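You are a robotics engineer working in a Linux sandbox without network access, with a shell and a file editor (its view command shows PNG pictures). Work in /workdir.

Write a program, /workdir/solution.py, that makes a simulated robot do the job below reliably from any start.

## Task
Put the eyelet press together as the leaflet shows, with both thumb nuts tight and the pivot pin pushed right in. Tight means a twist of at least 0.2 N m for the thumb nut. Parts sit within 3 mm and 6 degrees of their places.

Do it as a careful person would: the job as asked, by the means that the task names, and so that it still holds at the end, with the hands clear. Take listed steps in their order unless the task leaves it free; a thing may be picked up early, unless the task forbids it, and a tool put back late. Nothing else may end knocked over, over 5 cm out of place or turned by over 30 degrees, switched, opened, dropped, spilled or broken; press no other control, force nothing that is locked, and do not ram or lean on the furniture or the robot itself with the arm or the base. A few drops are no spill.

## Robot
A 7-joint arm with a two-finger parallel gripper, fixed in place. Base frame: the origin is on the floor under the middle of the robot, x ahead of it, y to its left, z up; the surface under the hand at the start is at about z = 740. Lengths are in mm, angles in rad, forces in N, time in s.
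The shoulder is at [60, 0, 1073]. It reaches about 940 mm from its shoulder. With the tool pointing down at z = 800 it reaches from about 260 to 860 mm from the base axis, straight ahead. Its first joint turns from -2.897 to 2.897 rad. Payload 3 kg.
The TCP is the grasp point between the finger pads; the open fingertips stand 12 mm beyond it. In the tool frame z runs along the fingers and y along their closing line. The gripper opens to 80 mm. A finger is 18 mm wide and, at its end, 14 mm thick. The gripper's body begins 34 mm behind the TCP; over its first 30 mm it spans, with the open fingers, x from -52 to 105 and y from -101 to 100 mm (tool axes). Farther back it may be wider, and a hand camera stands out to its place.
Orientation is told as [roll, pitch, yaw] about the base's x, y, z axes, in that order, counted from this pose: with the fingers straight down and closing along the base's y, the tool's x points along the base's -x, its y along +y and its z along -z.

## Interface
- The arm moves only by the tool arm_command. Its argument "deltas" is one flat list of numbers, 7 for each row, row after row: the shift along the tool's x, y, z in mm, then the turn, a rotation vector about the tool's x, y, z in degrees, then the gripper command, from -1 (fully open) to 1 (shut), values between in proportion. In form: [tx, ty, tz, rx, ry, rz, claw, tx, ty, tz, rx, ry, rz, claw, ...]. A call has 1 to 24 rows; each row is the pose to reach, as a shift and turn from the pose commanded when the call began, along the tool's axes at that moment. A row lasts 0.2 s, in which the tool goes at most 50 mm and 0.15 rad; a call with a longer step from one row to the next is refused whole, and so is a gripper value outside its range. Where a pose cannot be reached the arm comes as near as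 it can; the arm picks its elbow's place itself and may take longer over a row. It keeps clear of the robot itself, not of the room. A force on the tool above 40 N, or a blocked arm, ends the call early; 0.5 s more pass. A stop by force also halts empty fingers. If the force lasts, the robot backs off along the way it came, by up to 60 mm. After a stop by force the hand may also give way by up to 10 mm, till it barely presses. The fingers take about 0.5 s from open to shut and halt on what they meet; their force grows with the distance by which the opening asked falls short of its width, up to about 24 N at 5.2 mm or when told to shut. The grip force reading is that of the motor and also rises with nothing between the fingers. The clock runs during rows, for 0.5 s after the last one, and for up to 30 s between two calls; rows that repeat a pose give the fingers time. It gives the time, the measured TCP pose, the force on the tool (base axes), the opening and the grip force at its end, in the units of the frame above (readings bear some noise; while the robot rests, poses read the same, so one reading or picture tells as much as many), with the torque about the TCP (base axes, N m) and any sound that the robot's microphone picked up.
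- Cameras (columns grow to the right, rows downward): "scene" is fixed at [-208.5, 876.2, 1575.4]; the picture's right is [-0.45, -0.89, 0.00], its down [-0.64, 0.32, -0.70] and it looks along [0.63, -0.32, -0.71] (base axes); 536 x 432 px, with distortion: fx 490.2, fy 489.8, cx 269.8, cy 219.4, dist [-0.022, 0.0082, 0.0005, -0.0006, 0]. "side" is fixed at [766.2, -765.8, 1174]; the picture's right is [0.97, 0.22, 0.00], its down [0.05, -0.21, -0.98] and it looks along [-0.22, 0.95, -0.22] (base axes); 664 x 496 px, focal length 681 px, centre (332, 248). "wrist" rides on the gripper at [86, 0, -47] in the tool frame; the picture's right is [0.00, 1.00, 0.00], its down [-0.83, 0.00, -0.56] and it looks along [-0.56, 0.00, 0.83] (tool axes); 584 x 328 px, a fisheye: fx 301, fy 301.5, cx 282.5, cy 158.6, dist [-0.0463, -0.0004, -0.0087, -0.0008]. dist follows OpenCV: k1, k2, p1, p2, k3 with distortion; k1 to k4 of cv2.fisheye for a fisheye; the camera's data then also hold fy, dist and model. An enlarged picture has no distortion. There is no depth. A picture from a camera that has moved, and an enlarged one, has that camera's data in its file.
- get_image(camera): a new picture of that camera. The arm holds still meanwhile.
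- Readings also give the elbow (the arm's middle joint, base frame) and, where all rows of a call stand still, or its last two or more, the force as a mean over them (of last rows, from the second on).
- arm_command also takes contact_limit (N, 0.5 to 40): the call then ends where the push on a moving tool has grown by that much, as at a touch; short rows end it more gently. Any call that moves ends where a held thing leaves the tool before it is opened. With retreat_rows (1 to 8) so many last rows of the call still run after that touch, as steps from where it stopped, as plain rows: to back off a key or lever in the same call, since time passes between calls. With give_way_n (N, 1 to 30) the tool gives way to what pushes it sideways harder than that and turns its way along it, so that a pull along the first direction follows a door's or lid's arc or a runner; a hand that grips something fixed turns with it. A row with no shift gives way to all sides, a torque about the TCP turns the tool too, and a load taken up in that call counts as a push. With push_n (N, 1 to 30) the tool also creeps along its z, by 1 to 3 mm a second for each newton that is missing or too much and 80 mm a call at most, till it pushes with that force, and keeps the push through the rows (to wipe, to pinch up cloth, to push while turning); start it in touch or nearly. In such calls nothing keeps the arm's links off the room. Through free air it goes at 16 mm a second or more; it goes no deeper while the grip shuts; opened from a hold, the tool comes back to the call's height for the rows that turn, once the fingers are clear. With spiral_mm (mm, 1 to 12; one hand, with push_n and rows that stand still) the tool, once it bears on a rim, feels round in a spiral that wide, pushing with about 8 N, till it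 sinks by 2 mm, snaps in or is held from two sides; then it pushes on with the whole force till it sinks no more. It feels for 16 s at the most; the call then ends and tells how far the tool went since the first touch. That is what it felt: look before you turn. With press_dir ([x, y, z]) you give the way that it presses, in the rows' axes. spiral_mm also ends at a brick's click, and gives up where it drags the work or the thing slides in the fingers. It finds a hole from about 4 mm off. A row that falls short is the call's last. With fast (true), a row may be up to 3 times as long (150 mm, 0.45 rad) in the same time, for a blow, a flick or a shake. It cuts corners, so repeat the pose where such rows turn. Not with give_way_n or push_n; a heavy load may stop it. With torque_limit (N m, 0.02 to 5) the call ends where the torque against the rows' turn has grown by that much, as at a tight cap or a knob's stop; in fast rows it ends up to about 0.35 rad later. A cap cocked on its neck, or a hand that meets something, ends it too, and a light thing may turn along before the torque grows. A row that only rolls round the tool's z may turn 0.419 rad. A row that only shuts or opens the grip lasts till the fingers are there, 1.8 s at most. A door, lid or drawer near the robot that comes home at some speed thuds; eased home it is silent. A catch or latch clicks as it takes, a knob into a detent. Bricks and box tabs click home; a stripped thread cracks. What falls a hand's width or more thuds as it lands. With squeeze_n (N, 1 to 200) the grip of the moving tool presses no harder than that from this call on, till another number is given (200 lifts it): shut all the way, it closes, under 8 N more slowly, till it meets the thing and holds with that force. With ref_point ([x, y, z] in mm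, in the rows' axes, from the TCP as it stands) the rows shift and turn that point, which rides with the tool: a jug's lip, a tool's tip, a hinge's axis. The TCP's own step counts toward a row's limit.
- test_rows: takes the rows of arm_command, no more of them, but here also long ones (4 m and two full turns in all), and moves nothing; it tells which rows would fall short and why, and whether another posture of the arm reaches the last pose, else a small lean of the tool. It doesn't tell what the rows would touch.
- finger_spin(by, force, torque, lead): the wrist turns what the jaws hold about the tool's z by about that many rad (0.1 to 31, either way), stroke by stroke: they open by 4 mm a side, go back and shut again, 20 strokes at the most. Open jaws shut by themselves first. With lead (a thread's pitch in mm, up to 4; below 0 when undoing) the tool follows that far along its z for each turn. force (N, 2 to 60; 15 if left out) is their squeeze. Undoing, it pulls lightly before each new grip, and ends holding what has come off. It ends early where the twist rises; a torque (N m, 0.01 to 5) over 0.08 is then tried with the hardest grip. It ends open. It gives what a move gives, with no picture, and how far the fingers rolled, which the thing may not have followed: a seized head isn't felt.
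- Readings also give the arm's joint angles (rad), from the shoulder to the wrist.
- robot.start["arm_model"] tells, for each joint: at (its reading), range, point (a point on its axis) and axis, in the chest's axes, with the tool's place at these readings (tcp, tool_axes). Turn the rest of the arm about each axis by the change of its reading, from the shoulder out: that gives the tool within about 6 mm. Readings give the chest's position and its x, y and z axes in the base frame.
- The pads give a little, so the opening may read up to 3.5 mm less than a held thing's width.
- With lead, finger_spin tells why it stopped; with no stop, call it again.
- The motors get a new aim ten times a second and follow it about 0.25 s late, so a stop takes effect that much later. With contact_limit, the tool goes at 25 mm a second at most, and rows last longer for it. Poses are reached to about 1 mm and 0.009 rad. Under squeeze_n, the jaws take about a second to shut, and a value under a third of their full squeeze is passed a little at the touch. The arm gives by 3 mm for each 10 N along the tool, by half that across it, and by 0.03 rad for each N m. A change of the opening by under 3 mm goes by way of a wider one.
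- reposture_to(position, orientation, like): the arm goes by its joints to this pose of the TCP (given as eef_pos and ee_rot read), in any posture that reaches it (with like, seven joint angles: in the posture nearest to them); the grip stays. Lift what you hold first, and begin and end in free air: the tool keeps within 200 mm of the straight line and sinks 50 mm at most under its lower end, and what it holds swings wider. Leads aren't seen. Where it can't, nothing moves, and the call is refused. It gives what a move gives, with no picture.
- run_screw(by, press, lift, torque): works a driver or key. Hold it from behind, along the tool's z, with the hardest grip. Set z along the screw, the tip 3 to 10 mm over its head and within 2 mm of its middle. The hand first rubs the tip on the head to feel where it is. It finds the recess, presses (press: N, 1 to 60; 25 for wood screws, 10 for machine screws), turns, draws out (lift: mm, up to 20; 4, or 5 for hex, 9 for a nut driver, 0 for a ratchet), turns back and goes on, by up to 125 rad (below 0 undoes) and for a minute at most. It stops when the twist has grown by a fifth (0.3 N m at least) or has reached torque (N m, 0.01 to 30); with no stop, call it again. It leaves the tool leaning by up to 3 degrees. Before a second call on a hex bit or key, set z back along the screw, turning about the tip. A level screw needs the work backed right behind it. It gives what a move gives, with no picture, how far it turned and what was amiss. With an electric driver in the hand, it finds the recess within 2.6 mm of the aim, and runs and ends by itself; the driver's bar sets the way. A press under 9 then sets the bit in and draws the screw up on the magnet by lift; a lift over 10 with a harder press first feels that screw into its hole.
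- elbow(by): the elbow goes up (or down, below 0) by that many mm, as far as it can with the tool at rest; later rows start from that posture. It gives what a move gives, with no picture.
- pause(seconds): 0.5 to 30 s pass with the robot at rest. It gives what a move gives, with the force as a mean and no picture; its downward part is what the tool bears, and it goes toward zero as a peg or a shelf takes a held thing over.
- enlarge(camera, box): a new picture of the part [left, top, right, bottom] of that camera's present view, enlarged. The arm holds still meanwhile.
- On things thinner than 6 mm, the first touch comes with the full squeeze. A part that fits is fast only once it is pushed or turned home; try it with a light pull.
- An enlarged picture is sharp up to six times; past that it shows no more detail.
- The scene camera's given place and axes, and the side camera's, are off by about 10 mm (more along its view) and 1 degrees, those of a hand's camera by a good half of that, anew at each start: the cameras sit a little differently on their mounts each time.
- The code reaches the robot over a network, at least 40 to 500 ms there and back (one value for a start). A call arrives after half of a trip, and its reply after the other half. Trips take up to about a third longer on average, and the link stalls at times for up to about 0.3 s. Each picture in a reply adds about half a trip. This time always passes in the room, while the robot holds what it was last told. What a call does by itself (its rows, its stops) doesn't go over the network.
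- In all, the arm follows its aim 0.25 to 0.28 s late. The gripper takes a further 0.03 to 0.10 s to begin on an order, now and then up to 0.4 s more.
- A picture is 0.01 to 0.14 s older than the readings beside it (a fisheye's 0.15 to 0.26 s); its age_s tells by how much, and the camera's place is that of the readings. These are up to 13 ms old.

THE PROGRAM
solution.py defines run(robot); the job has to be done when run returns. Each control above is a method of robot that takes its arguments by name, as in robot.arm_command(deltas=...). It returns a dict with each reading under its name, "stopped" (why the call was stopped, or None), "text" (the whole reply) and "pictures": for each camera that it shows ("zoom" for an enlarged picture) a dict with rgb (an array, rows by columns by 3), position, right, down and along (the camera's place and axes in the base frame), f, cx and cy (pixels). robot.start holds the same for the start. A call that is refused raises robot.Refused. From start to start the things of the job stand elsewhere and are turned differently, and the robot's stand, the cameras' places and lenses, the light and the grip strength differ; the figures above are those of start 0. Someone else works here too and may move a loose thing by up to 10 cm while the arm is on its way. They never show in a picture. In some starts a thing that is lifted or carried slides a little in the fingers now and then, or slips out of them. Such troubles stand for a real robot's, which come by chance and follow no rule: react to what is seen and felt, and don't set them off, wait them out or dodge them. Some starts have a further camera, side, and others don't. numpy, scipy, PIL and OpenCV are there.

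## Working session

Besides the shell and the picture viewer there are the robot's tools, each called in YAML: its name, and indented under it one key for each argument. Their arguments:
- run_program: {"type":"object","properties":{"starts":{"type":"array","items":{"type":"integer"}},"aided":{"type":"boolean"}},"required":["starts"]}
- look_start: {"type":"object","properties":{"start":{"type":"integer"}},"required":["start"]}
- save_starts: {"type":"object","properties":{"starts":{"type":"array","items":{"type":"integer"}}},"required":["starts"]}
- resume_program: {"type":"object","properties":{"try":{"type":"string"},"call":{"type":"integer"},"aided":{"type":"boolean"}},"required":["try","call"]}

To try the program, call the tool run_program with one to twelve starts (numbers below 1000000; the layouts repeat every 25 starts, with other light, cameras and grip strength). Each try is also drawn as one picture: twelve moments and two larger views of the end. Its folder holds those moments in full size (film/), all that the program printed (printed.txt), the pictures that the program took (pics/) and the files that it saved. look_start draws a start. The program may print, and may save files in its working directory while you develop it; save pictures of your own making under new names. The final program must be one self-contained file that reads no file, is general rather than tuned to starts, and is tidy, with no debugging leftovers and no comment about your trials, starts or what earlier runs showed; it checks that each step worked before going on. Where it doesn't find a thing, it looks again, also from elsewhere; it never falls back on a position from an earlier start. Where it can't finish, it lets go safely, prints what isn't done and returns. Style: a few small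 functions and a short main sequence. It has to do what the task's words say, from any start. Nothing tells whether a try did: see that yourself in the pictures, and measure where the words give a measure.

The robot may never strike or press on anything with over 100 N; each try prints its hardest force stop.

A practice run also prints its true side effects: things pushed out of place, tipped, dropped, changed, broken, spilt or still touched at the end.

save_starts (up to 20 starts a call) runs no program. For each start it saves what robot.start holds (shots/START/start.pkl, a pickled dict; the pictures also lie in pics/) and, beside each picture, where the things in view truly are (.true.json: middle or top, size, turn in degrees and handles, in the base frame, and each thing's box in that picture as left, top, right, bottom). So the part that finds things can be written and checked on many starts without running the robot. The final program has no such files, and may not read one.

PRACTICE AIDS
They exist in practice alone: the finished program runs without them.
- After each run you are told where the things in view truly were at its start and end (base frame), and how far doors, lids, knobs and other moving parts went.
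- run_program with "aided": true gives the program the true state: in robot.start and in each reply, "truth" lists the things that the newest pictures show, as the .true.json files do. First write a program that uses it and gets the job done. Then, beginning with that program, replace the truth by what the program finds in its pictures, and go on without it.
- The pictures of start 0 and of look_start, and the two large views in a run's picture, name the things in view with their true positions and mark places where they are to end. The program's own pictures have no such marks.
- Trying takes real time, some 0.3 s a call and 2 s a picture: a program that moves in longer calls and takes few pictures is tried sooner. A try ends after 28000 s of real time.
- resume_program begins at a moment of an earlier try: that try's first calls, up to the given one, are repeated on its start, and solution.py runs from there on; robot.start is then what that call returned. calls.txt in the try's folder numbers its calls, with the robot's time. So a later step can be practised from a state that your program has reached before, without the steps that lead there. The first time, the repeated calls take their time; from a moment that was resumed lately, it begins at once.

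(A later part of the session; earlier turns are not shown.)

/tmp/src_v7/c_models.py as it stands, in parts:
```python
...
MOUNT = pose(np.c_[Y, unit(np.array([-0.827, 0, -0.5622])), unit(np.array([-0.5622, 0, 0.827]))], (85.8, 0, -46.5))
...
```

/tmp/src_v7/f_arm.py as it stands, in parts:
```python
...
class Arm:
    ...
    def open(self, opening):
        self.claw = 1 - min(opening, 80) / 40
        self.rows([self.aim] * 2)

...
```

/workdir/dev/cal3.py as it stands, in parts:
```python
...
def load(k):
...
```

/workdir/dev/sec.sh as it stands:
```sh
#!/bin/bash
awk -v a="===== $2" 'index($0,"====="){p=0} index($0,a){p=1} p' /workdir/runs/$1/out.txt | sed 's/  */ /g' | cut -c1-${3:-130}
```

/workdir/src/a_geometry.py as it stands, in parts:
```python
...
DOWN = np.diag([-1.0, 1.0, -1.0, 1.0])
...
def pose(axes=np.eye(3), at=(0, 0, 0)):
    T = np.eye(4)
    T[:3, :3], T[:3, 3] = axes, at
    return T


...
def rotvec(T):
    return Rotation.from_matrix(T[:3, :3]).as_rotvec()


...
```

save_starts:
  starts: [112,115,1000,1001,1002,1003,1004,1005,1006,1007,1008,1009,1010,1011,1012,1013,1014,1015,1016,1017]

```text
shots/112: start.pkl, pics/000_scene.true.json, pics/000_wrist.true.json, pics/000_side.true.json
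shots/115: start.pkl, pics/000_scene.true.json, pics/000_wrist.true.json, pics/000_side.true.json
shots/1000: start.pkl, pics/000_scene.true.json, pics/000_wrist.true.json, pics/000_side.true.json
shots/1001: start.pkl, pics/000_scene.true.json, pics/000_wrist.true.json, pics/000_side.true.json
shots/1002: start.pkl, pics/000_scene.true.json, pics/000_wrist.true.json, pics/000_side.true.json
shots/1003: start.pkl, pics/000_scene.true.json, pics/000_wrist.true.json, pics/000_side.true.json
shots/1004: start.pkl, pics/000_scene.true.json, pics/000_wrist.true.json, pics/000_side.true.json
shots/1005: start.pkl, pics/000_scene.true.json, pics/000_wrist.true.json, pics/000_side.true.json
shots/1006: start.pkl, pics/000_scene.true.json, pics/000_wrist.true.json, pics/000_side.true.json
shots/1007: start.pkl, pics/000_scene.true.json, pics/000_wrist.true.json, pics/000_side.true.json
shots/1008: start.pkl, pics/000_scene.true.json, pics/000_wrist.true.json, pics/000_side.true.json
shots/1009: start.pkl, pics/000_scene.true.json, pics/000_wrist.true.json, pics/000_side.true.json
shots/1010: start.pkl, pics/000_scene.true.json, pics/000_wrist.true.json, pics/000_side.true.json
shots/1011: start.pkl, pics/000_scene.true.json, pics/000_wrist.true.json, pics/000_side.true.json
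shots/1012: start.pkl, pics/000_scene.true.json, pics/000_wrist.true.json, pics/000_side.true.json
shots/1013: start.pkl, pics/000_scene.true.json, pics/000_wrist.true.json, pics/000_side.true.json
shots/1014: start.pkl, pics/000_scene.true.json, pics/000_wrist.true.json, pics/000_side.true.json
shots/1015: start.pkl, pics/000_scene.true.json, pics/000_wrist.true.json, pics/000_side.true.json
shots/1016: start.pkl, pics/000_scene.true.json, pics/000_wrist.true.json, pics/000_side.true.json
shots/1017: start.pkl, pics/000_scene.true.json, pics/000_wrist.true.json, pics/000_side.true.json
```

save_starts:
  starts: [1018,1019,1020,1021,1022,1023,1024,1025,1026,1027,1028,1029,1030,1031,1032,1033,1034,1035,1036,1037]

```text
shots/1018: start.pkl, pics/000_scene.true.json, pics/000_wrist.true.json, pics/000_side.true.json
shots/1019: start.pkl, pics/000_scene.true.json, pics/000_wrist.true.json, pics/000_side.true.json
shots/1020: start.pkl, pics/000_scene.true.json, pics/000_wrist.true.json, pics/000_side.true.json
shots/1021: start.pkl, pics/000_scene.true.json, pics/000_wrist.true.json, pics/000_side.true.json
shots/1022: start.pkl, pics/000_scene.true.json, pics/000_wrist.true.json, pics/000_side.true.json
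shots/1023: start.pkl, pics/000_scene.true.json, pics/000_wrist.true.json, pics/000_side.true.json
shots/1024: start.pkl, pics/000_scene.true.json, pics/000_wrist.true.json, pics/000_side.true.json
shots/1025: start.pkl, pics/000_scene.true.json, pics/000_wrist.true.json, pics/000_side.true.json
shots/1026: start.pkl, pics/000_scene.true.json, pics/000_wrist.true.json, pics/000_side.true.json
shots/1027: start.pkl, pics/000_scene.true.json, pics/000_wrist.true.json, pics/000_side.true.json
shots/1028: start.pkl, pics/000_scene.true.json, pics/000_wrist.true.json, pics/000_side.true.json
shots/1029: start.pkl, pics/000_scene.true.json, pics/000_wrist.true.json, pics/000_side.true.json
shots/1030: start.pkl, pics/000_scene.true.json, pics/000_wrist.true.json, pics/000_side.true.json
shots/1031: start.pkl, pics/000_scene.true.json, pics/000_wrist.true.json, pics/000_side.true.json
shots/1032: start.pkl, pics/000_scene.true.json, pics/000_wrist.true.json, pics/000_side.true.json
shots/1033: start.pkl, pics/000_scene.true.json, pics/000_wrist.true.json, pics/000_side.true.json
shots/1034: start.pkl, pics/000_scene.true.json, pics/000_wrist.true.json, pics/000_side.true.json
shots/1035: start.pkl, pics/000_scene.true.json, pics/000_wrist.true.json, pics/000_side.true.json
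shots/1036: start.pkl, pics/000_scene.true.json, pics/000_wrist.true.json, pics/000_side.true.json
shots/1037: start.pkl, pics/000_scene.true.json, pics/000_wrist.true.json, pics/000_side.true.json
```

save_starts:
  starts: [1038,1039,1040,1041,1042,1043,1044,1045,1046,1047,1048,1049,1050,1051,1052,1053,1054,1055,1056,1057]

```text
shots/1038: start.pkl, pics/000_scene.true.json, pics/000_wrist.true.json, pics/000_side.true.json
shots/1039: start.pkl, pics/000_scene.true.json, pics/000_wrist.true.json, pics/000_side.true.json
shots/1040: start.pkl, pics/000_scene.true.json, pics/000_wrist.true.json, pics/000_side.true.json
shots/1041: start.pkl, pics/000_scene.true.json, pics/000_wrist.true.json, pics/000_side.true.json
shots/1042: start.pkl, pics/000_scene.true.json, pics/000_wrist.true.json, pics/000_side.true.json
shots/1043: start.pkl, pics/000_scene.true.json, pics/000_wrist.true.json, pics/000_side.true.json
shots/1044: start.pkl, pics/000_scene.true.json, pics/000_wrist.true.json, pics/000_side.true.json
shots/1045: start.pkl, pics/000_scene.true.json, pics/000_wrist.true.json, pics/000_side.true.json
shots/1046: start.pkl, pics/000_scene.true.json, pics/000_wrist.true.json, pics/000_side.true.json
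shots/1047: start.pkl, pics/000_scene.true.json, pics/000_wrist.true.json, pics/000_side.true.json
shots/1048: start.pkl, pics/000_scene.true.json, pics/000_wrist.true.json, pics/000_side.true.json
shots/1049: start.pkl, pics/000_scene.true.json, pics/000_wrist.true.json, pics/000_side.true.json
shots/1050: start.pkl, pics/000_scene.true.json, pics/000_wrist.true.json, pics/000_side.true.json
shots/1051: start.pkl, pics/000_scene.true.json, pics/000_wrist.true.json, pics/000_side.true.json
shots/1052: start.pkl, pics/000_scene.true.json, pics/000_wrist.true.json, pics/000_side.true.json
shots/1053: start.pkl, pics/000_scene.true.json, pics/000_wrist.true.json, pics/000_side.true.json
shots/1054: start.pkl, pics/000_scene.true.json, pics/000_wrist.true.json, pics/000_side.true.json
shots/1055: start.pkl, pics/000_scene.true.json, pics/000_wrist.true.json, pics/000_side.true.json
shots/1056: start.pkl, pics/000_scene.true.json, pics/000_wrist.true.json, pics/000_side.true.json
shots/1057: start.pkl, pics/000_scene.true.json, pics/000_wrist.true.json, pics/000_side.true.json
```

save_starts:
  starts: [1058,1059,1060,1061,1062,1063,1064,1065,1066,1067,1068,1069,1070,1071,1072,1073,1074,1075,1076,1077]

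```text
shots/1058: start.pkl, pics/000_scene.true.json, pics/000_wrist.true.json, pics/000_side.true.json
shots/1059: start.pkl, pics/000_scene.true.json, pics/000_wrist.true.json, pics/000_side.true.json
shots/1060: start.pkl, pics/000_scene.true.json, pics/000_wrist.true.json, pics/000_side.true.json
shots/1061: start.pkl, pics/000_scene.true.json, pics/000_wrist.true.json, pics/000_side.true.json
shots/1062: start.pkl, pics/000_scene.true.json, pics/000_wrist.true.json, pics/000_side.true.json
shots/1063: start.pkl, pics/000_scene.true.json, pics/000_wrist.true.json, pics/000_side.true.json
shots/1064: start.pkl, pics/000_scene.true.json, pics/000_wrist.true.json, pics/000_side.true.json
shots/1065: start.pkl, pics/000_scene.true.json, pics/000_wrist.true.json, pics/000_side.true.json
shots/1066: start.pkl, pics/000_scene.true.json, pics/000_wrist.true.json, pics/000_side.true.json
shots/1067: start.pkl, pics/000_scene.true.json, pics/000_wrist.true.json, pics/000_side.true.json
shots/1068: start.pkl, pics/000_scene.true.json, pics/000_wrist.true.json, pics/000_side.true.json
shots/1069: start.pkl, pics/000_scene.true.json, pics/000_wrist.true.json, pics/000_side.true.json
shots/1070: start.pkl, pics/000_scene.true.json, pics/000_wrist.true.json, pics/000_side.true.json
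shots/1071: start.pkl, pics/000_scene.true.json, pics/000_wrist.true.json, pics/000_side.true.json
shots/1072: start.pkl, pics/000_scene.true.json, pics/000_wrist.true.json, pics/000_side.true.json
shots/1073: start.pkl, pics/000_scene.true.json, pics/000_wrist.true.json, pics/000_side.true.json
shots/1074: start.pkl, pics/000_scene.true.json, pics/000_wrist.true.json, pics/000_side.true.json
shots/1075: start.pkl, pics/000_scene.true.json, pics/000_wrist.true.json, pics/000_side.true.json
shots/1076: start.pkl, pics/000_scene.true.json, pics/000_wrist.true.json, pics/000_side.true.json
shots/1077: start.pkl, pics/000_scene.true.json, pics/000_wrist.true.json, pics/000_side.true.json
```

```bash
cd /workdir && cat > dev/cal8.py <<'E'
from cal3 import *
R=[]
for f in glob.glob('/workdir/shots/*/start.pkl'):
    st=pickle.load(open(f,'rb'));p=st['pictures']['wrist'];k=int(f.split('/')[-2])
    tool=pose(Rotation.from_euler('xyz',st['ee_rot']).as_matrix(),st['eef_pos'])@DOWN
    C=inv(tool@MOUNT)@pose(Rotation.from_matrix(np.c_[p['right'],p['down'],p['along']]).as_matrix(),p['position'])
    g=p['rgb'][60:200,150:430].astype(float)
    R.append([k,*C[:3,3],*np.degrees(rotvec(C)),p['f'],p['cx'],p['cy'],*g.mean((0,1))])
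R=np.array(R);print(len(R));print(R[np.argsort(-norm(R[:,1:4],axis=1))][:9]);print(np.abs(R).max(0),R.min(0),sep='\n');print(R[np.isin(R[:,0],(112,115))])
R=R[R[:,0]>=1000];print(R[np.argsort(R[:,10:].sum(1))][[0,1,2,-2,-1]][:,[0,10,11,12]])
E
cd dev && OMP_NUM_THREADS=1 python cal8.py
```

```text
120
[[1013.     -0.9    -0.09   10.1     0.01    0.07   -0.06  301.    282.5   158.6   197.62  164.3   112.17]
 [1060.      0.1     0.32    4.33    0.02    0.03   -0.06  301.    282.5   158.6   108.04   93.69   67.54]
 [1018.     -0.6    -2.94    0.06    0.15   -0.01   -0.06  301.    282.5   158.6   212.35  194.01  147.5 ]
 [   1.     -0.29    0.07    1.14   -0.03    0.04    0.04  301.    282.5   158.6   213.71  160.73  106.59]
 [1039.      0.9     0.33    0.59    0.     -0.05    0.07  301.    282.5   158.6   116.21   98.47   69.52]
 [1023.      0.6    -0.94   -0.04   -0.02   -0.     -0.05  301.    282.5   158.6   172.23  149.09  109.97]
 [1024.      0.1    -0.97    0.19    0.02   -0.02   -0.08  301.    282.5   158.6   176.29  138.42   93.03]
 [  16.     -0.3    -0.69   -0.59   -0.03    0.02   -0.07  301.    282.5   158.6   201.25  168.53  119.3 ]
 [  20.     -0.9    -0.17    0.25    0.01    0.12   -0.13  301.    282.5   158.6   147.18  118.1    80.63]]
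[1077.      0.9     2.94   10.1     0.15    0.15    0.18  301.    282.5   158.6   247.95  200.67  151.86]
[  0.    -0.9   -2.94  -0.61  -0.14  -0.14  -0.18 301.   282.5  158.6  108.04  93.69  64.53]
[[112.     0.4    0.61  -0.19   0.1    0.09  -0.1  301.   282.5  158.6  123.35 112.62  80.98]
 [115.    -0.5    0.06  -0.08   0.03   0.01   0.01 301.   282.5  158.6  183.75 155.16 108.38]]
[[1060.    108.04   93.69   67.54]
 [1004.    112.39   98.13   69.34]
 [1003.    110.26   99.22   70.88]
 [1022.    222.96  195.11  140.66]
 [1015.    221.    200.67  151.86]]
```

run_program:
  starts: [1013,1060,1018,122,112,115,1004,1015,1022,1039]
  aided: true

```text
start 1013: the program ran to its end; ended at 1923 s after 801 calls; force stops 0; side effects: none; picture: runs/032_start1013/film.png
truly, at the start (base frame, mm): press base middle [512.0, 481.0, 801.0], turned -137.0 degrees; lower die middle [795.0, 258.0, 754.0], turned 175.0 degrees; edge gauge middle [196.0, 651.0, 769.0], turned -48.0 degrees; column block middle [453.0, 607.0, 767.0], turned 29.0 degrees; press head middle [287.0, 719.0, 780.0], turned -52.0 degrees; return spring middle [862.0, 324.0, 751.0], turned -135.0 degrees; press ram middle [745.0, 502.0, 749.0], turned 44.0 degrees; press lever middle [748.0, 367.0, 809.0], turned -45.0 degrees; pivot pin middle [697.0, 314.0, 752.0], turned -45.0 degrees; thumb nut middle [555.0, 247.0, 748.0], turned -89.0 degrees; thumb nut middle [750.0, 155.0, 748.0], turned 56.0 degrees
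truly, at the end (base frame, mm): press base middle [512.0, 481.0, 801.0], turned -137.0 degrees; lower die middle [559.0, 526.0, 775.0], turned 137.0 degrees; edge gauge middle [487.0, 459.0, 775.0], turned -137.0 degrees; column block middle [468.0, 441.0, 791.0], turned -137.0 degrees; press head middle [504.0, 475.0, 855.0], turned -137.0 degrees; return spring middle [558.0, 525.0, 856.0], turned 130.0 degrees; press ram middle [559.0, 526.0, 840.0], turned 127.0 degrees; press lever middle [537.0, 506.0, 929.0], turned -137.0 degrees; pivot pin middle [529.0, 507.0, 879.0], turned -138.0 degrees; thumb nut middle [488.0, 460.0, 853.0], turned -95.0 degrees; thumb nut middle [448.0, 422.0, 853.0], turned -126.0 degrees; narrow cream tray middle [670.0, 338.0, 762.0], turned -45.0 degrees; wide cream tray middle [287.0, 719.0, 746.0], turned -52.0 degrees; eyelet press leaflet middle [451.0, 918.0, 873.0], turned -45.0 degrees
ram: it is not in the fingers

start 1060: the program ran to its end; ended at 1509 s after 678 calls; force stops 0; side effects: none; picture: runs/032_start1060/film.png
truly, at the start (base frame, mm): press base middle [638.0, -96.0, 801.0], turned -84.0 degrees; lower die middle [588.0, -235.0, 758.0], turned -94.0 degrees; edge gauge middle [559.0, 287.0, 769.0], turned 78.0 degrees; column block middle [506.0, -22.0, 767.0], turned 165.0 degrees; press head middle [662.0, 213.0, 780.0], turned -96.0 degrees; return spring middle [588.0, -382.0, 755.0], turned 55.0 degrees; press ram middle [819.0, -169.0, 749.0], turned -101.0 degrees; press lever middle [738.0, -370.0, 809.0], turned -90.0 degrees; pivot pin middle [665.0, -371.0, 752.0], turned -90.0 degrees; thumb nut middle [505.0, -336.0, 748.0], turned -38.0 degrees; thumb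 nut middle [477.0, -445.0, 748.0], turned -7.0 degrees; wide cream tray middle [662.0, 213.0, 746.0], turned -96.0 degrees
truly, at the end (base frame, mm): press base middle [638.0, -96.0, 801.0], turned -85.0 degrees; lower die middle [632.0, -31.0, 775.0], turned 26.0 degrees; edge gauge middle [640.0, -129.0, 775.0], turned -85.0 degrees; column block middle [643.0, -155.0, 791.0], turned -85.0 degrees; press head middle [639.0, -105.0, 855.0], turned -85.0 degrees; return spring middle [633.0, -31.0, 856.0], turned -175.0 degrees; press ram middle [632.0, -31.0, 840.0], turned 5.0 degrees; press lever middle [635.0, -61.0, 929.0], turned -85.0 degrees; pivot pin middle [629.0, -67.0, 879.0], turned -86.0 degrees; thumb nut middle [641.0, -127.0, 853.0], turned 58.0 degrees; thumb nut middle [646.0, -182.0, 853.0], turned 165.0 degrees; narrow cream tray middle [663.0, -337.0, 762.0], turned -90.0 degrees; wide cream tray middle [662.0, 213.0, 746.0], turned -96.0 degrees

start 1018: the program ran to its end; ended at 1369 s after 685 calls; force stops 0; side effects: none; picture: runs/032_start1018/film.png
truly, at the start (base frame, mm): press base middle [588.0, 425.0, 801.0], turned -160.0 degrees; lower die middle [638.0, 160.0, 754.0], turned 52.0 degrees; edge gauge middle [273.0, 614.0, 769.0], turned 100.0 degrees; column block middle [476.0, 625.0, 771.0], turned -48.0 degrees; press head middle [400.0, 596.0, 780.0], turned -48.0 degrees; return spring middle [720.0, 277.0, 755.0], turned 65.0 degrees; press ram middle [811.0, 208.0, 758.0], turned -170.0 degrees; press lever middle [818.0, 296.0, 809.0], turned -45.0 degrees; pivot pin middle [768.0, 244.0, 752.0], turned -45.0 degrees; thumb nut middle [589.0, 197.0, 748.0], turned -59.0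 degrees; thumb nut middle [801.0, 90.0, 748.0], turned 96.0 degrees; wide cream tray middle [400.0, 596.0, 746.0], turned -48.0 degrees
truly, at the end (base frame, mm): press base middle [586.0, 425.0, 801.0], turned -160.0 degrees; lower die middle [648.0, 448.0, 775.0], turned -157.0 degrees; edge gauge middle [556.0, 414.0, 775.0], turned -160.0 degrees; column block middle [531.0, 405.0, 791.0], turned -160.0 degrees; press head middle [578.0, 422.0, 855.0], turned -160.0 degrees; return spring middle [647.0, 448.0, 856.0], turned 114.0 degrees; press ram middle [647.0, 448.0, 840.0], turned 120.0 degrees; press lever middle [620.0, 438.0, 929.0], turned -160.0 degrees; pivot pin middle [612.0, 442.0, 879.0], turned -160.0 degrees; thumb nut middle [557.0, 415.0, 853.0], turned 118.0 degrees; thumb nut middle [505.0, 396.0, 853.0], turned -77.0 degrees; narrow cream tray middle [743.0, 266.0, 762.0], turned -45.0 degrees; wide cream tray middle [400.0, 596.0, 746.0], turned -48.0 degrees

start 122: the program ran to its end; ended at 1953 s after 935 calls; force stops 0; side effects: none; picture: runs/032_start122/film.png
truly, at the start (base frame, mm): press base middle [407.0, 457.0, 801.0], turned -156.0 degrees; lower die middle [635.0, 436.0, 758.0], turned 70.0 degrees; edge gauge middle [287.0, 584.0, 769.0], turned 18.0 degrees; column block middle [561.0, 607.0, 767.0], turned 61.0 degrees; press head middle [299.0, 719.0, 780.0], turned -43.0 degrees; return spring middle [601.0, 551.0, 751.0], turned 65.0 degrees; press ram middle [809.0, 435.0, 750.0], turned -97.0 degrees; press lever middle [747.0, 373.0, 809.0], turned -45.0 degrees; pivot pin middle [697.0, 320.0, 752.0], turned -45.0 degrees; thumb nut middle [622.0, 178.0, 748.0], turned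 20.0 degrees; thumb nut middle [758.0, 208.0, 748.0], turned 70.0 degrees
truly, at the end (base frame, mm): press base middle [407.0, 456.0, 801.0], turned -157.0 degrees; lower die middle [467.0, 482.0, 775.0], turned 81.0 degrees; edge gauge middle [377.0, 443.0, 775.0], turned -157.0 degrees; column block middle [353.0, 432.0, 791.0], turned -157.0 degrees; press head middle [398.0, 452.0, 855.0], turned -157.0 degrees; return spring middle [467.0, 480.0, 856.0], turned 127.0 degrees; press ram middle [467.0, 480.0, 840.0], turned 76.0 degrees; press lever middle [440.0, 469.0, 929.0], turned -157.0 degrees; pivot pin middle [433.0, 473.0, 879.0], turned -158.0 degrees; thumb nut middle [378.0, 443.0, 853.0], turned 151.0 degrees; thumb nut middle [327.0, 422.0, 853.0], turned -88.0 degrees; narrow cream tray middle [671.0, 343.0, 762.0], turned -45.0 degrees; wide cream tray middle [299.0, 719.0, 746.0], turned -43.0 degrees
nut 1: it is no longer where it was
pin: it does not go in

start 112: the program ran to its end; ended at 1717 s after 735 calls; force stops 0; side effects: none; picture: runs/032_start112/film.png
truly, at the start (base frame, mm): press base middle [646.0, 60.0, 801.0], turned -92.0 degrees; lower die middle [735.0, 37.0, 754.0], turned -179.0 degrees; edge gauge middle [554.0, 429.0, 769.0], turned 124.0 degrees; column block middle [535.0, 64.0, 767.0], turned 163.0 degrees; press head middle [673.0, 300.0, 780.0], turned 87.0 degrees; return spring middle [477.0, -304.0, 751.0], turned 125.0 degrees; press ram middle [400.0, -168.0, 750.0], turned -49.0 degrees; press lever middle [738.0, -219.0, 809.0], turned -90.0 degrees; pivot pin middle [665.0, -221.0, 752.0], turned -90.0 degrees; thumb nut middle [478.0, -158.0, 748.0], turned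 -11.0 degrees; thumb nut middle [561.0, -198.0, 752.0], turned 137.0 degrees; narrow cream tray middle [663.0, -185.0, 762.0], turned -90.0 degrees; wide cream tray middle [663.0, 315.0, 746.0], turned -90.0 degrees
truly, at the end (base frame, mm): press base middle [646.0, 60.0, 801.0], turned -93.0 degrees; lower die middle [649.0, 125.0, 775.0], turned -123.0 degrees; edge gauge middle [644.0, 27.0, 775.0], turned -92.0 degrees; column block middle [643.0, 1.0, 791.0], turned -93.0 degrees; press head middle [646.0, 50.0, 855.0], turned -93.0 degrees; return spring middle [649.0, 125.0, 856.0], turned -112.0 degrees; press ram middle [649.0, 125.0, 840.0], turned -177.0 degrees; press lever middle [648.0, 95.0, 929.0], turned -93.0 degrees; pivot pin middle [641.0, 90.0, 879.0], turned -93.0 degrees; thumb nut middle [645.0, 28.0, 853.0], turned 136.0 degrees; thumb nut middle [642.0, -27.0, 853.0], turned 60.0 degrees; wide cream tray middle [663.0, 315.0, 746.0], turned -90.0 degrees; narrow cream tray middle [663.0, -185.0, 762.0], turned -90.0 degrees; eyelet press leaflet middle [918.0, 380.0, 873.0], turned -90.0 degrees
die: it is not in the fingers

start 115: the program ran to its end; ended at 1345 s after 654 calls; force stops 0; side effects: none; picture: runs/032_start115/film.png
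truly, at the start (base frame, mm): press base middle [548.0, 417.0, 801.0], turned -52.0 degrees; lower die middle [722.0, 448.0, 754.0], turned 84.0 degrees; edge gauge middle [373.0, 616.0, 761.0], turned -56.0 degrees; column block middle [443.0, 677.0, 771.0], turned 151.0 degrees; press head middle [249.0, 545.0, 776.0], turned -38.0 degrees; return spring middle [568.0, 215.0, 751.0], turned -72.0 degrees; press ram middle [698.0, 224.0, 753.0], turned -132.0 degrees; press lever middle [818.0, 296.0, 809.0], turned -45.0 degrees; pivot pin middle [768.0, 243.0, 752.0], turned -45.0 degrees; thumb nut middle [689.0, 176.0, 752.0], turned 143.0 degrees; thumb nut middle [744.0, 150.0, 752.0], turned -12.0 degrees; wide cream tray middle [388.0, 621.0, 746.0], turned -45.0 degrees
truly, at the end (base frame, mm): press base middle [548.0, 418.0, 801.0], turned -52.0 degrees; lower die middle [507.0, 469.0, 775.0], turned -28.0 degrees; edge gauge middle [568.0, 392.0, 775.0], turned -52.0 degrees; column block middle [585.0, 372.0, 791.0], turned 128.0 degrees; press head middle [554.0, 411.0, 855.0], turned -52.0 degrees; return spring middle [508.0, 470.0, 856.0], turned 25.0 degrees; press ram middle [508.0, 470.0, 840.0], turned 110.0 degrees; press lever middle [527.0, 447.0, 929.0], turned -52.0 degrees; pivot pin middle [525.0, 438.0, 879.0], turned -52.0 degrees; thumb nut middle [567.0, 393.0, 853.0], turned -126.0 degrees; thumb nut middle [602.0, 350.0, 853.0], turned -42.0 degrees; wide cream tray middle [388.0, 621.0, 746.0], turned -45.0 degrees; narrow cream tray middle [741.0, 267.0, 762.0], turned -45.0 degrees; eyelet press leaflet middle [524.0, 850.0, 873.0], turned -45.0 degrees

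start 1004: the program ran to its end; ended at 1537 s after 730 calls; force stops 0; side effects: none; picture: runs/032_start1004/film.png
truly, at the start (base frame, mm): press base middle [648.0, 10.0, 801.0], turned -90.0 degrees; lower die middle [509.0, -317.0, 754.0], turned -147.0 degrees; edge gauge middle [529.0, 186.0, 767.0], turned -147.0 degrees; column block middle [517.0, 7.0, 767.0], turned -78.0 degrees; press head middle [650.0, 279.0, 780.0], turned -81.0 degrees; return spring middle [763.0, 85.0, 751.0], turned -7.0 degrees; press ram middle [655.0, -391.0, 749.0], turned 54.0 degrees; press lever middle [738.0, -270.0, 809.0], turned -90.0 degrees; pivot pin middle [665.0, -271.0, 752.0], turned -90.0 degrees; thumb nut middle [634.0, -208.0, 752.0], turned -8.0 degrees; thumb nut middle [469.0, -368.0, 748.0], turned -56.0 degrees; narrow cream tray middle [663.0, -235.0, 762.0], turned -90.0 degrees; wide cream tray middle [650.0, 279.0, 746.0], turned -81.0 degrees
truly, at the end (base frame, mm): press base middle [648.0, 10.0, 801.0], turned -90.0 degrees; lower die middle [648.0, 75.0, 775.0], turned 3.0 degrees; edge gauge middle [648.0, -22.0, 775.0], turned -90.0 degrees; column block middle [648.0, -49.0, 791.0], turned -90.0 degrees; press head middle [649.0, 1.0, 855.0], turned -91.0 degrees; return spring middle [650.0, 75.0, 856.0], turned 39.0 degrees; press ram middle [649.0, 75.0, 840.0], turned -7.0 degrees; press lever middle [649.0, 46.0, 929.0], turned -90.0 degrees; pivot pin middle [643.0, 40.0, 879.0], turned -91.0 degrees; thumb nut middle [648.0, -77.0, 853.0], turned 30.0 degrees; thumb nut middle [648.0, -22.0, 853.0], turned 29.0 degrees; wide cream tray middle [650.0, 279.0, 746.0], turned -81.0 degrees; narrow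 cream tray middle [663.0, -235.0, 762.0], turned -90.0 degrees; eyelet press leaflet middle [925.0, 313.0, 873.0], turned -90.0 degrees
die: it is not in the fingers

start 1015: the program ran to its end; ended at 1965 s after 806 calls; force stops 0; side effects: none; picture: runs/032_start1015/film.png
truly, at the start (base frame, mm): press base middle [548.0, 417.0, 801.0], turned -52.0 degrees; lower die middle [722.0, 448.0, 754.0], turned 84.0 degrees; edge gauge middle [373.0, 616.0, 761.0], turned -56.0 degrees; column block middle [443.0, 677.0, 771.0], turned 151.0 degrees; press head middle [249.0, 545.0, 776.0], turned -38.0 degrees; return spring middle [568.0, 215.0, 751.0], turned -72.0 degrees; press ram middle [698.0, 224.0, 753.0], turned -132.0 degrees; press lever middle [818.0, 296.0, 809.0], turned -45.0 degrees; pivot pin middle [768.0, 244.0, 752.0], turned -45.0 degrees; thumb nut middle [689.0, 176.0, 752.0], turned 143.0 degrees; thumb nut middle [744.0, 150.0, 752.0], turned -12.0 degrees; wide cream tray middle [388.0, 621.0, 746.0], turned -45.0 degrees
truly, at the end (base frame, mm): press base middle [548.0, 418.0, 801.0], turned -52.0 degrees; lower die middle [508.0, 469.0, 775.0], turned -158.0 degrees; edge gauge middle [568.0, 392.0, 775.0], turned -52.0 degrees; column block middle [584.0, 371.0, 791.0], turned -52.0 degrees; press head middle [554.0, 411.0, 855.0], turned -53.0 degrees; return spring middle [510.0, 470.0, 856.0], turned 23.0 degrees; press ram middle [509.0, 470.0, 840.0], turned 64.0 degrees; press lever middle [527.0, 447.0, 929.0], turned -53.0 degrees; pivot pin middle [525.0, 439.0, 879.0], turned -53.0 degrees; thumb nut middle [567.0, 393.0, 853.0], turned 57.0 degrees; thumb nut middle [601.0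, 349.0, 853.0], turned 173.0 degrees; wide cream tray middle [388.0, 621.0, 746.0], turned -45.0 degrees; narrow cream tray middle [741.0, 267.0, 762.0], turned -45.0 degrees; eyelet press leaflet middle [523.0, 850.0, 873.0], turned -45.0 degrees
die: it is not in the fingers
gauge: it is not in the fingers

start 1022: the program ran to its end; ended at 2328 s after 907 calls; force stops 0; side effects: none; picture: runs/032_start1022/film.png
truly, at the start (base frame, mm): press base middle [407.0, 457.0, 801.0], turned -156.0 degrees; lower die middle [635.0, 436.0, 758.0], turned 70.0 degrees; edge gauge middle [287.0, 584.0, 769.0], turned 18.0 degrees; column block middle [561.0, 607.0, 767.0], turned 61.0 degrees; press head middle [299.0, 719.0, 780.0], turned -43.0 degrees; return spring middle [601.0, 551.0, 751.0], turned 65.0 degrees; press ram middle [809.0, 435.0, 750.0], turned -97.0 degrees; press lever middle [747.0, 373.0, 809.0], turned -45.0 degrees; pivot pin middle [697.0, 320.0, 752.0], turned -45.0 degrees; thumb nut middle [622.0, 178.0, 748.0], turned 20.0 degrees; thumb nut middle [758.0, 208.0, 748.0], turned 70.0 degrees
truly, at the end (base frame, mm): press base middle [407.0, 456.0, 801.0], turned -156.0 degrees; lower die middle [468.0, 482.0, 775.0], turned 49.0 degrees; edge gauge middle [378.0, 444.0, 775.0], turned -156.0 degrees; column block middle [353.0, 432.0, 791.0], turned -157.0 degrees; press head middle [399.0, 452.0, 855.0], turned -157.0 degrees; return spring middle [467.0, 481.0, 856.0], turned -102.0 degrees; press ram middle [467.0, 481.0, 840.0], turned 68.0 degrees; press lever middle [440.0, 470.0, 929.0], turned -157.0 degrees; pivot pin middle [432.0, 473.0, 879.0], turned -157.0 degrees; thumb nut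 middle [378.0, 444.0, 853.0], turned 141.0 degrees; thumb nut middle [328.0, 422.0, 853.0], turned 26.0 degrees; narrow cream tray middle [670.0, 344.0, 762.0], turned -45.0 degrees; wide cream tray middle [300.0, 719.0, 746.0], turned -43.0 degrees
nut 2: it is not in the fingers
spring: it is not in the fingers
ram: it is not in the fingers

start 1039: the program ran to its end; ended at 1600 s after 544 calls; force stops 0; side effects: none; picture: runs/032_start1039/film.png
truly, at the start (base frame, mm): press base middle [461.0, 427.0, 801.0], turned 54.0 degrees; lower die middle [625.0, 202.0, 754.0], turned -101.0 degrees; edge gauge middle [609.0, 567.0, 757.0], turned 80.0 degrees; column block middle [422.0, 650.0, 771.0], turned -62.0 degrees; press head middle [331.0, 657.0, 780.0], turned -54.0 degrees; return spring middle [528.0, 344.0, 751.0], turned -157.0 degrees; press ram middle [686.0, 85.0, 749.0], turned 77.0 degrees; press lever middle [783.0, 331.0, 809.0], turned -45.0 degrees; pivot pin middle [732.0, 279.0, 752.0], turned -45.0 degrees; thumb nut middle [623.0, 320.0, 752.0], turned -48.0 degrees; thumb nut middle [720.0, 201.0, 752.0], turned -168.0 degrees; wide cream tray middle [331.0, 657.0, 746.0], turned -54.0 degrees
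truly, at the end (base frame, mm): press base middle [598.0, 109.0, 808.0], turned 87.0 degrees; lower die middle [595.0, 45.0, 779.0], turned 28.0 degrees; edge gauge middle [600.0, 143.0, 783.0], turned 87.0 degrees; column block middle [422.0, 650.0, 771.0], turned -62.0 degrees; press head middle [331.0, 657.0, 780.0], turned -54.0 degrees; return spring middle [528.0, 344.0, 751.0], turned -157.0 degrees; press ram middle [686.0, 85.0, 749.0], turned 77.0 degrees; press lever middle [783.0, 331.0, 809.0], turned -45.0 degrees; pivot pin middle [732.0, 279.0, 752.0], turned -45.0 degrees; thumb nut middle [623.0, 320.0, 752.0], turned -48.0 degrees; thumb nut middle [720.0, 201.0, 752.0], turned -168.0 degrees; narrow cream tray middle [706.0, 303.0, 762.0], turned -45.0 degrees
gauge: it does not go in
gauge: something is in the way
gauge: something is in the way
gauge: something is in the way
gauge: it is not in the fingers
gauge: something is in the way
gauge: the fingers did not get round it
gauge: something is in the way
gauge: something is in the way
gauge: something is in the way
gauge: the fingers did not get round it
gauge: something is in the way
Not done: gauge, column, head, nut 1, nut 2, spring, ram, lever, pin
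```

```bash
cd /workdir && grep -h " mount " runs/032*/out.txt | cut -c1-70; sh dev/sec.sh 032_start1039 gauge 150 > /tmp/g.txt; head -26 /tmp/g.txt; grep -n TROUBLE /tmp/g.txt | head -2; n=$(grep -n TROUBLE /tmp/g.txt | head -1 | cut -d: -f1); sed -n "$((n-3)),$((n+12))p" /tmp/g.txt
```

```text
29 37s mount [  8.55   1.63 -10.67] 739.26 [0.56 0.48 0.55 0.54]
30 50s mount [  9.06  -5.02 -12.03] 739.53 [0.55 0.59 0.56 0.55]
29 46s mount [-2.98  2.99  6.02] 739.49 [0.58 0.51 0.51 0.55]
29 38s mount [-3.7  -6.66 -8.28] 739.15 [0.54 0.58 0.5  0.5 ]
30 49s mount [-2.82 -0.88 -0.43] 739.2 [0.54 0.59 0.52 0.54]
29 43s mount [5.64 3.63 2.47] 739.6 [0.54 0.55 0.47 0.53]
29 46s mount [  2.5    0.17 -16.46] 739.22 [0.52 0.48 0.52 0.46]
30 49s mount [-4.43 -1.88 -0.78] 739.57 [0.56 0.49 0.53 0.54]
29 43s mount [ 3.7   2.89 -7.06] 739.47 [0.54 0.46 0.5  0.54]
30 38s mount [  7.83  -4.82 -12.69] 739.59 [0.55 0.57 0.56 0.55]
95 217s ===== gauge real 416
102 229s [12] locate gauge score 0.54 moved [ 0.1 -0.32 -0.34] [ 0.22 0.54 -0.07]
102 229s plan gauge seat cost 4.81 4.39 2.23 slant (0, 0) 6.0 28.0 at [-65.04 0. 32.8 ] z [-0.17 0. -0.98] x [-0.98 0. 0.17]
105 241s [13] last gauge score 0.51 moved [0.36 0.97 0.1 ] [ 0.03 -0.01 -0.03]
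112 255s down [-0.33 -0.39 0.94]
114 259s lifted 28.0 27.4 29.0 [0. 0.]
118 267s [14] press base score 0.4 moved [0.11 0.34 0.02] [ 0.01 -0. -0.05]
119 267s [15] hold gauge score 0.27 moved [-0.32 -0.15 0.29] [0.21 0.96 0.09]
122 275s [16] hold gauge score 0.32 moved [ 0.07 0.04 -0.11] [ 0.08 0. -0.04]
125 281s sink [ 0.26 -0.02 95.54] [ 0.53 0.63 -0.5 ] 0.13
126 287s sink [ 0.21 0.01 54.84] [ 0.7 -0.11 0.5 ] 0.13
127 293s sink [ 0.05 -0.13 21.8 ] [ 0.09 0.56 -0. ] 0.82
128 298s sink [ 0.03 -0.44 15.77] [-0.91 0.57 0.6 ] 1.22
129 301s sink [-0.28 -1.67 14.67] [1.06 0.41 4.7 ] 1.44
130 305s sink [-0.5 -1.66 14.47] [0.64 1.33 2.9 ] 1.48
131 305s [17] hold gauge score 0.26 moved [-0.16 0.1 -0.21] [-0.04 -0.03 -0.08]
134 312s sink [-0.61 0.03 14.23] [ 0.64 -0.02 4.9 ] 0.62
135 312s [18] hold gauge score 0.25 moved [-0.08 -0.29 -2.13] [ 0.03 -1.73 0.24]
138 319s sink [-0.2 -0.1 15.84] [-0.01 1.72 3.5 ] 1.97
141 326s sink [-0.5 -1.49 15.25] [ 0.5 -1.36 2.6 ] 2.08
144 332s sink [-1.13 -1.08 14.98] [ 1.48 -1.52 2.9 ] 1.72
147 339s sink [-1.21 -0.3 14.77] [-0.18 2.47 2.8 ] 1.48
150 345s sink [-0.93 -0.33 13.4 ] [-0.15 -0.47 3.6 ] 1.73
151 349s sink [-0.93 -0.33 13.4 ] [0.2 0.4 3.6] 1.73
154 355s sink [-1.03 -0.17 13.13] [-0.85 -0.36 3.7 ] 1.72
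155 355s [19] hold gauge score 0.23 moved [ 0.11 0.07 -5.33] [-0.05 -4.44 -0.05]
73:273 572s TROUBLE gauge it does not go in
75:279 590s TROUBLE gauge something is in the way
265 559s sink [-1.28 -0.18 7.76] [1.13 0.83 3.3 ] 5.95
268 564s sink [-1.3 -0.32 7.76] [0.71 1.75 3.9 ] 5.95
271 569s sink [-1.35 -0.37 7.76] [ 0.51 -0.36 4.5 ] 5.95
273 572s TROUBLE gauge it does not go in
276 581s [26] hold gauge score 0.15 moved [0.05 0.03 0.27] [-0.06 -0.03 -0.02]
279 590s TROUBLE gauge something is in the way
280 590s [27] hold gauge score 0.1 moved [-0.27 -0.04 1.13] [ 0.07 -1.88 0.01]
283 599s TROUBLE gauge something is in the way
284 599s [28] hold gauge score 0.14 moved [0.1 0.12 0.28] [-0.07 -0.01 -0.08]
287 608s TROUBLE gauge something is in the way
288 608s [29] hold gauge score 0.12 moved [0.06 0.02 0.1 ] [-0.05 -0.01 -0.01]
290 613s TROUBLE gauge it is not in the fingers
297 625s [30] locate gauge score 0.17 moved [-2.69 -2.12 11.64] [ 28.72 173.93 18.01]
303 655s search gauge [(0.19, 636, 102, 780), (0.18, 626, 82, 789), (0.17, 630, 99, 788), (0.16, 637, 94, 760), (0.16, 601, 199, 808), (0.16, 602, 205
306 671s [31] identify gauge score 0.3 at [619.44 128.07 767.78]
309 683s [32] identify gauge score 0.15 at [608.11 232.72 813.3 ]
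```

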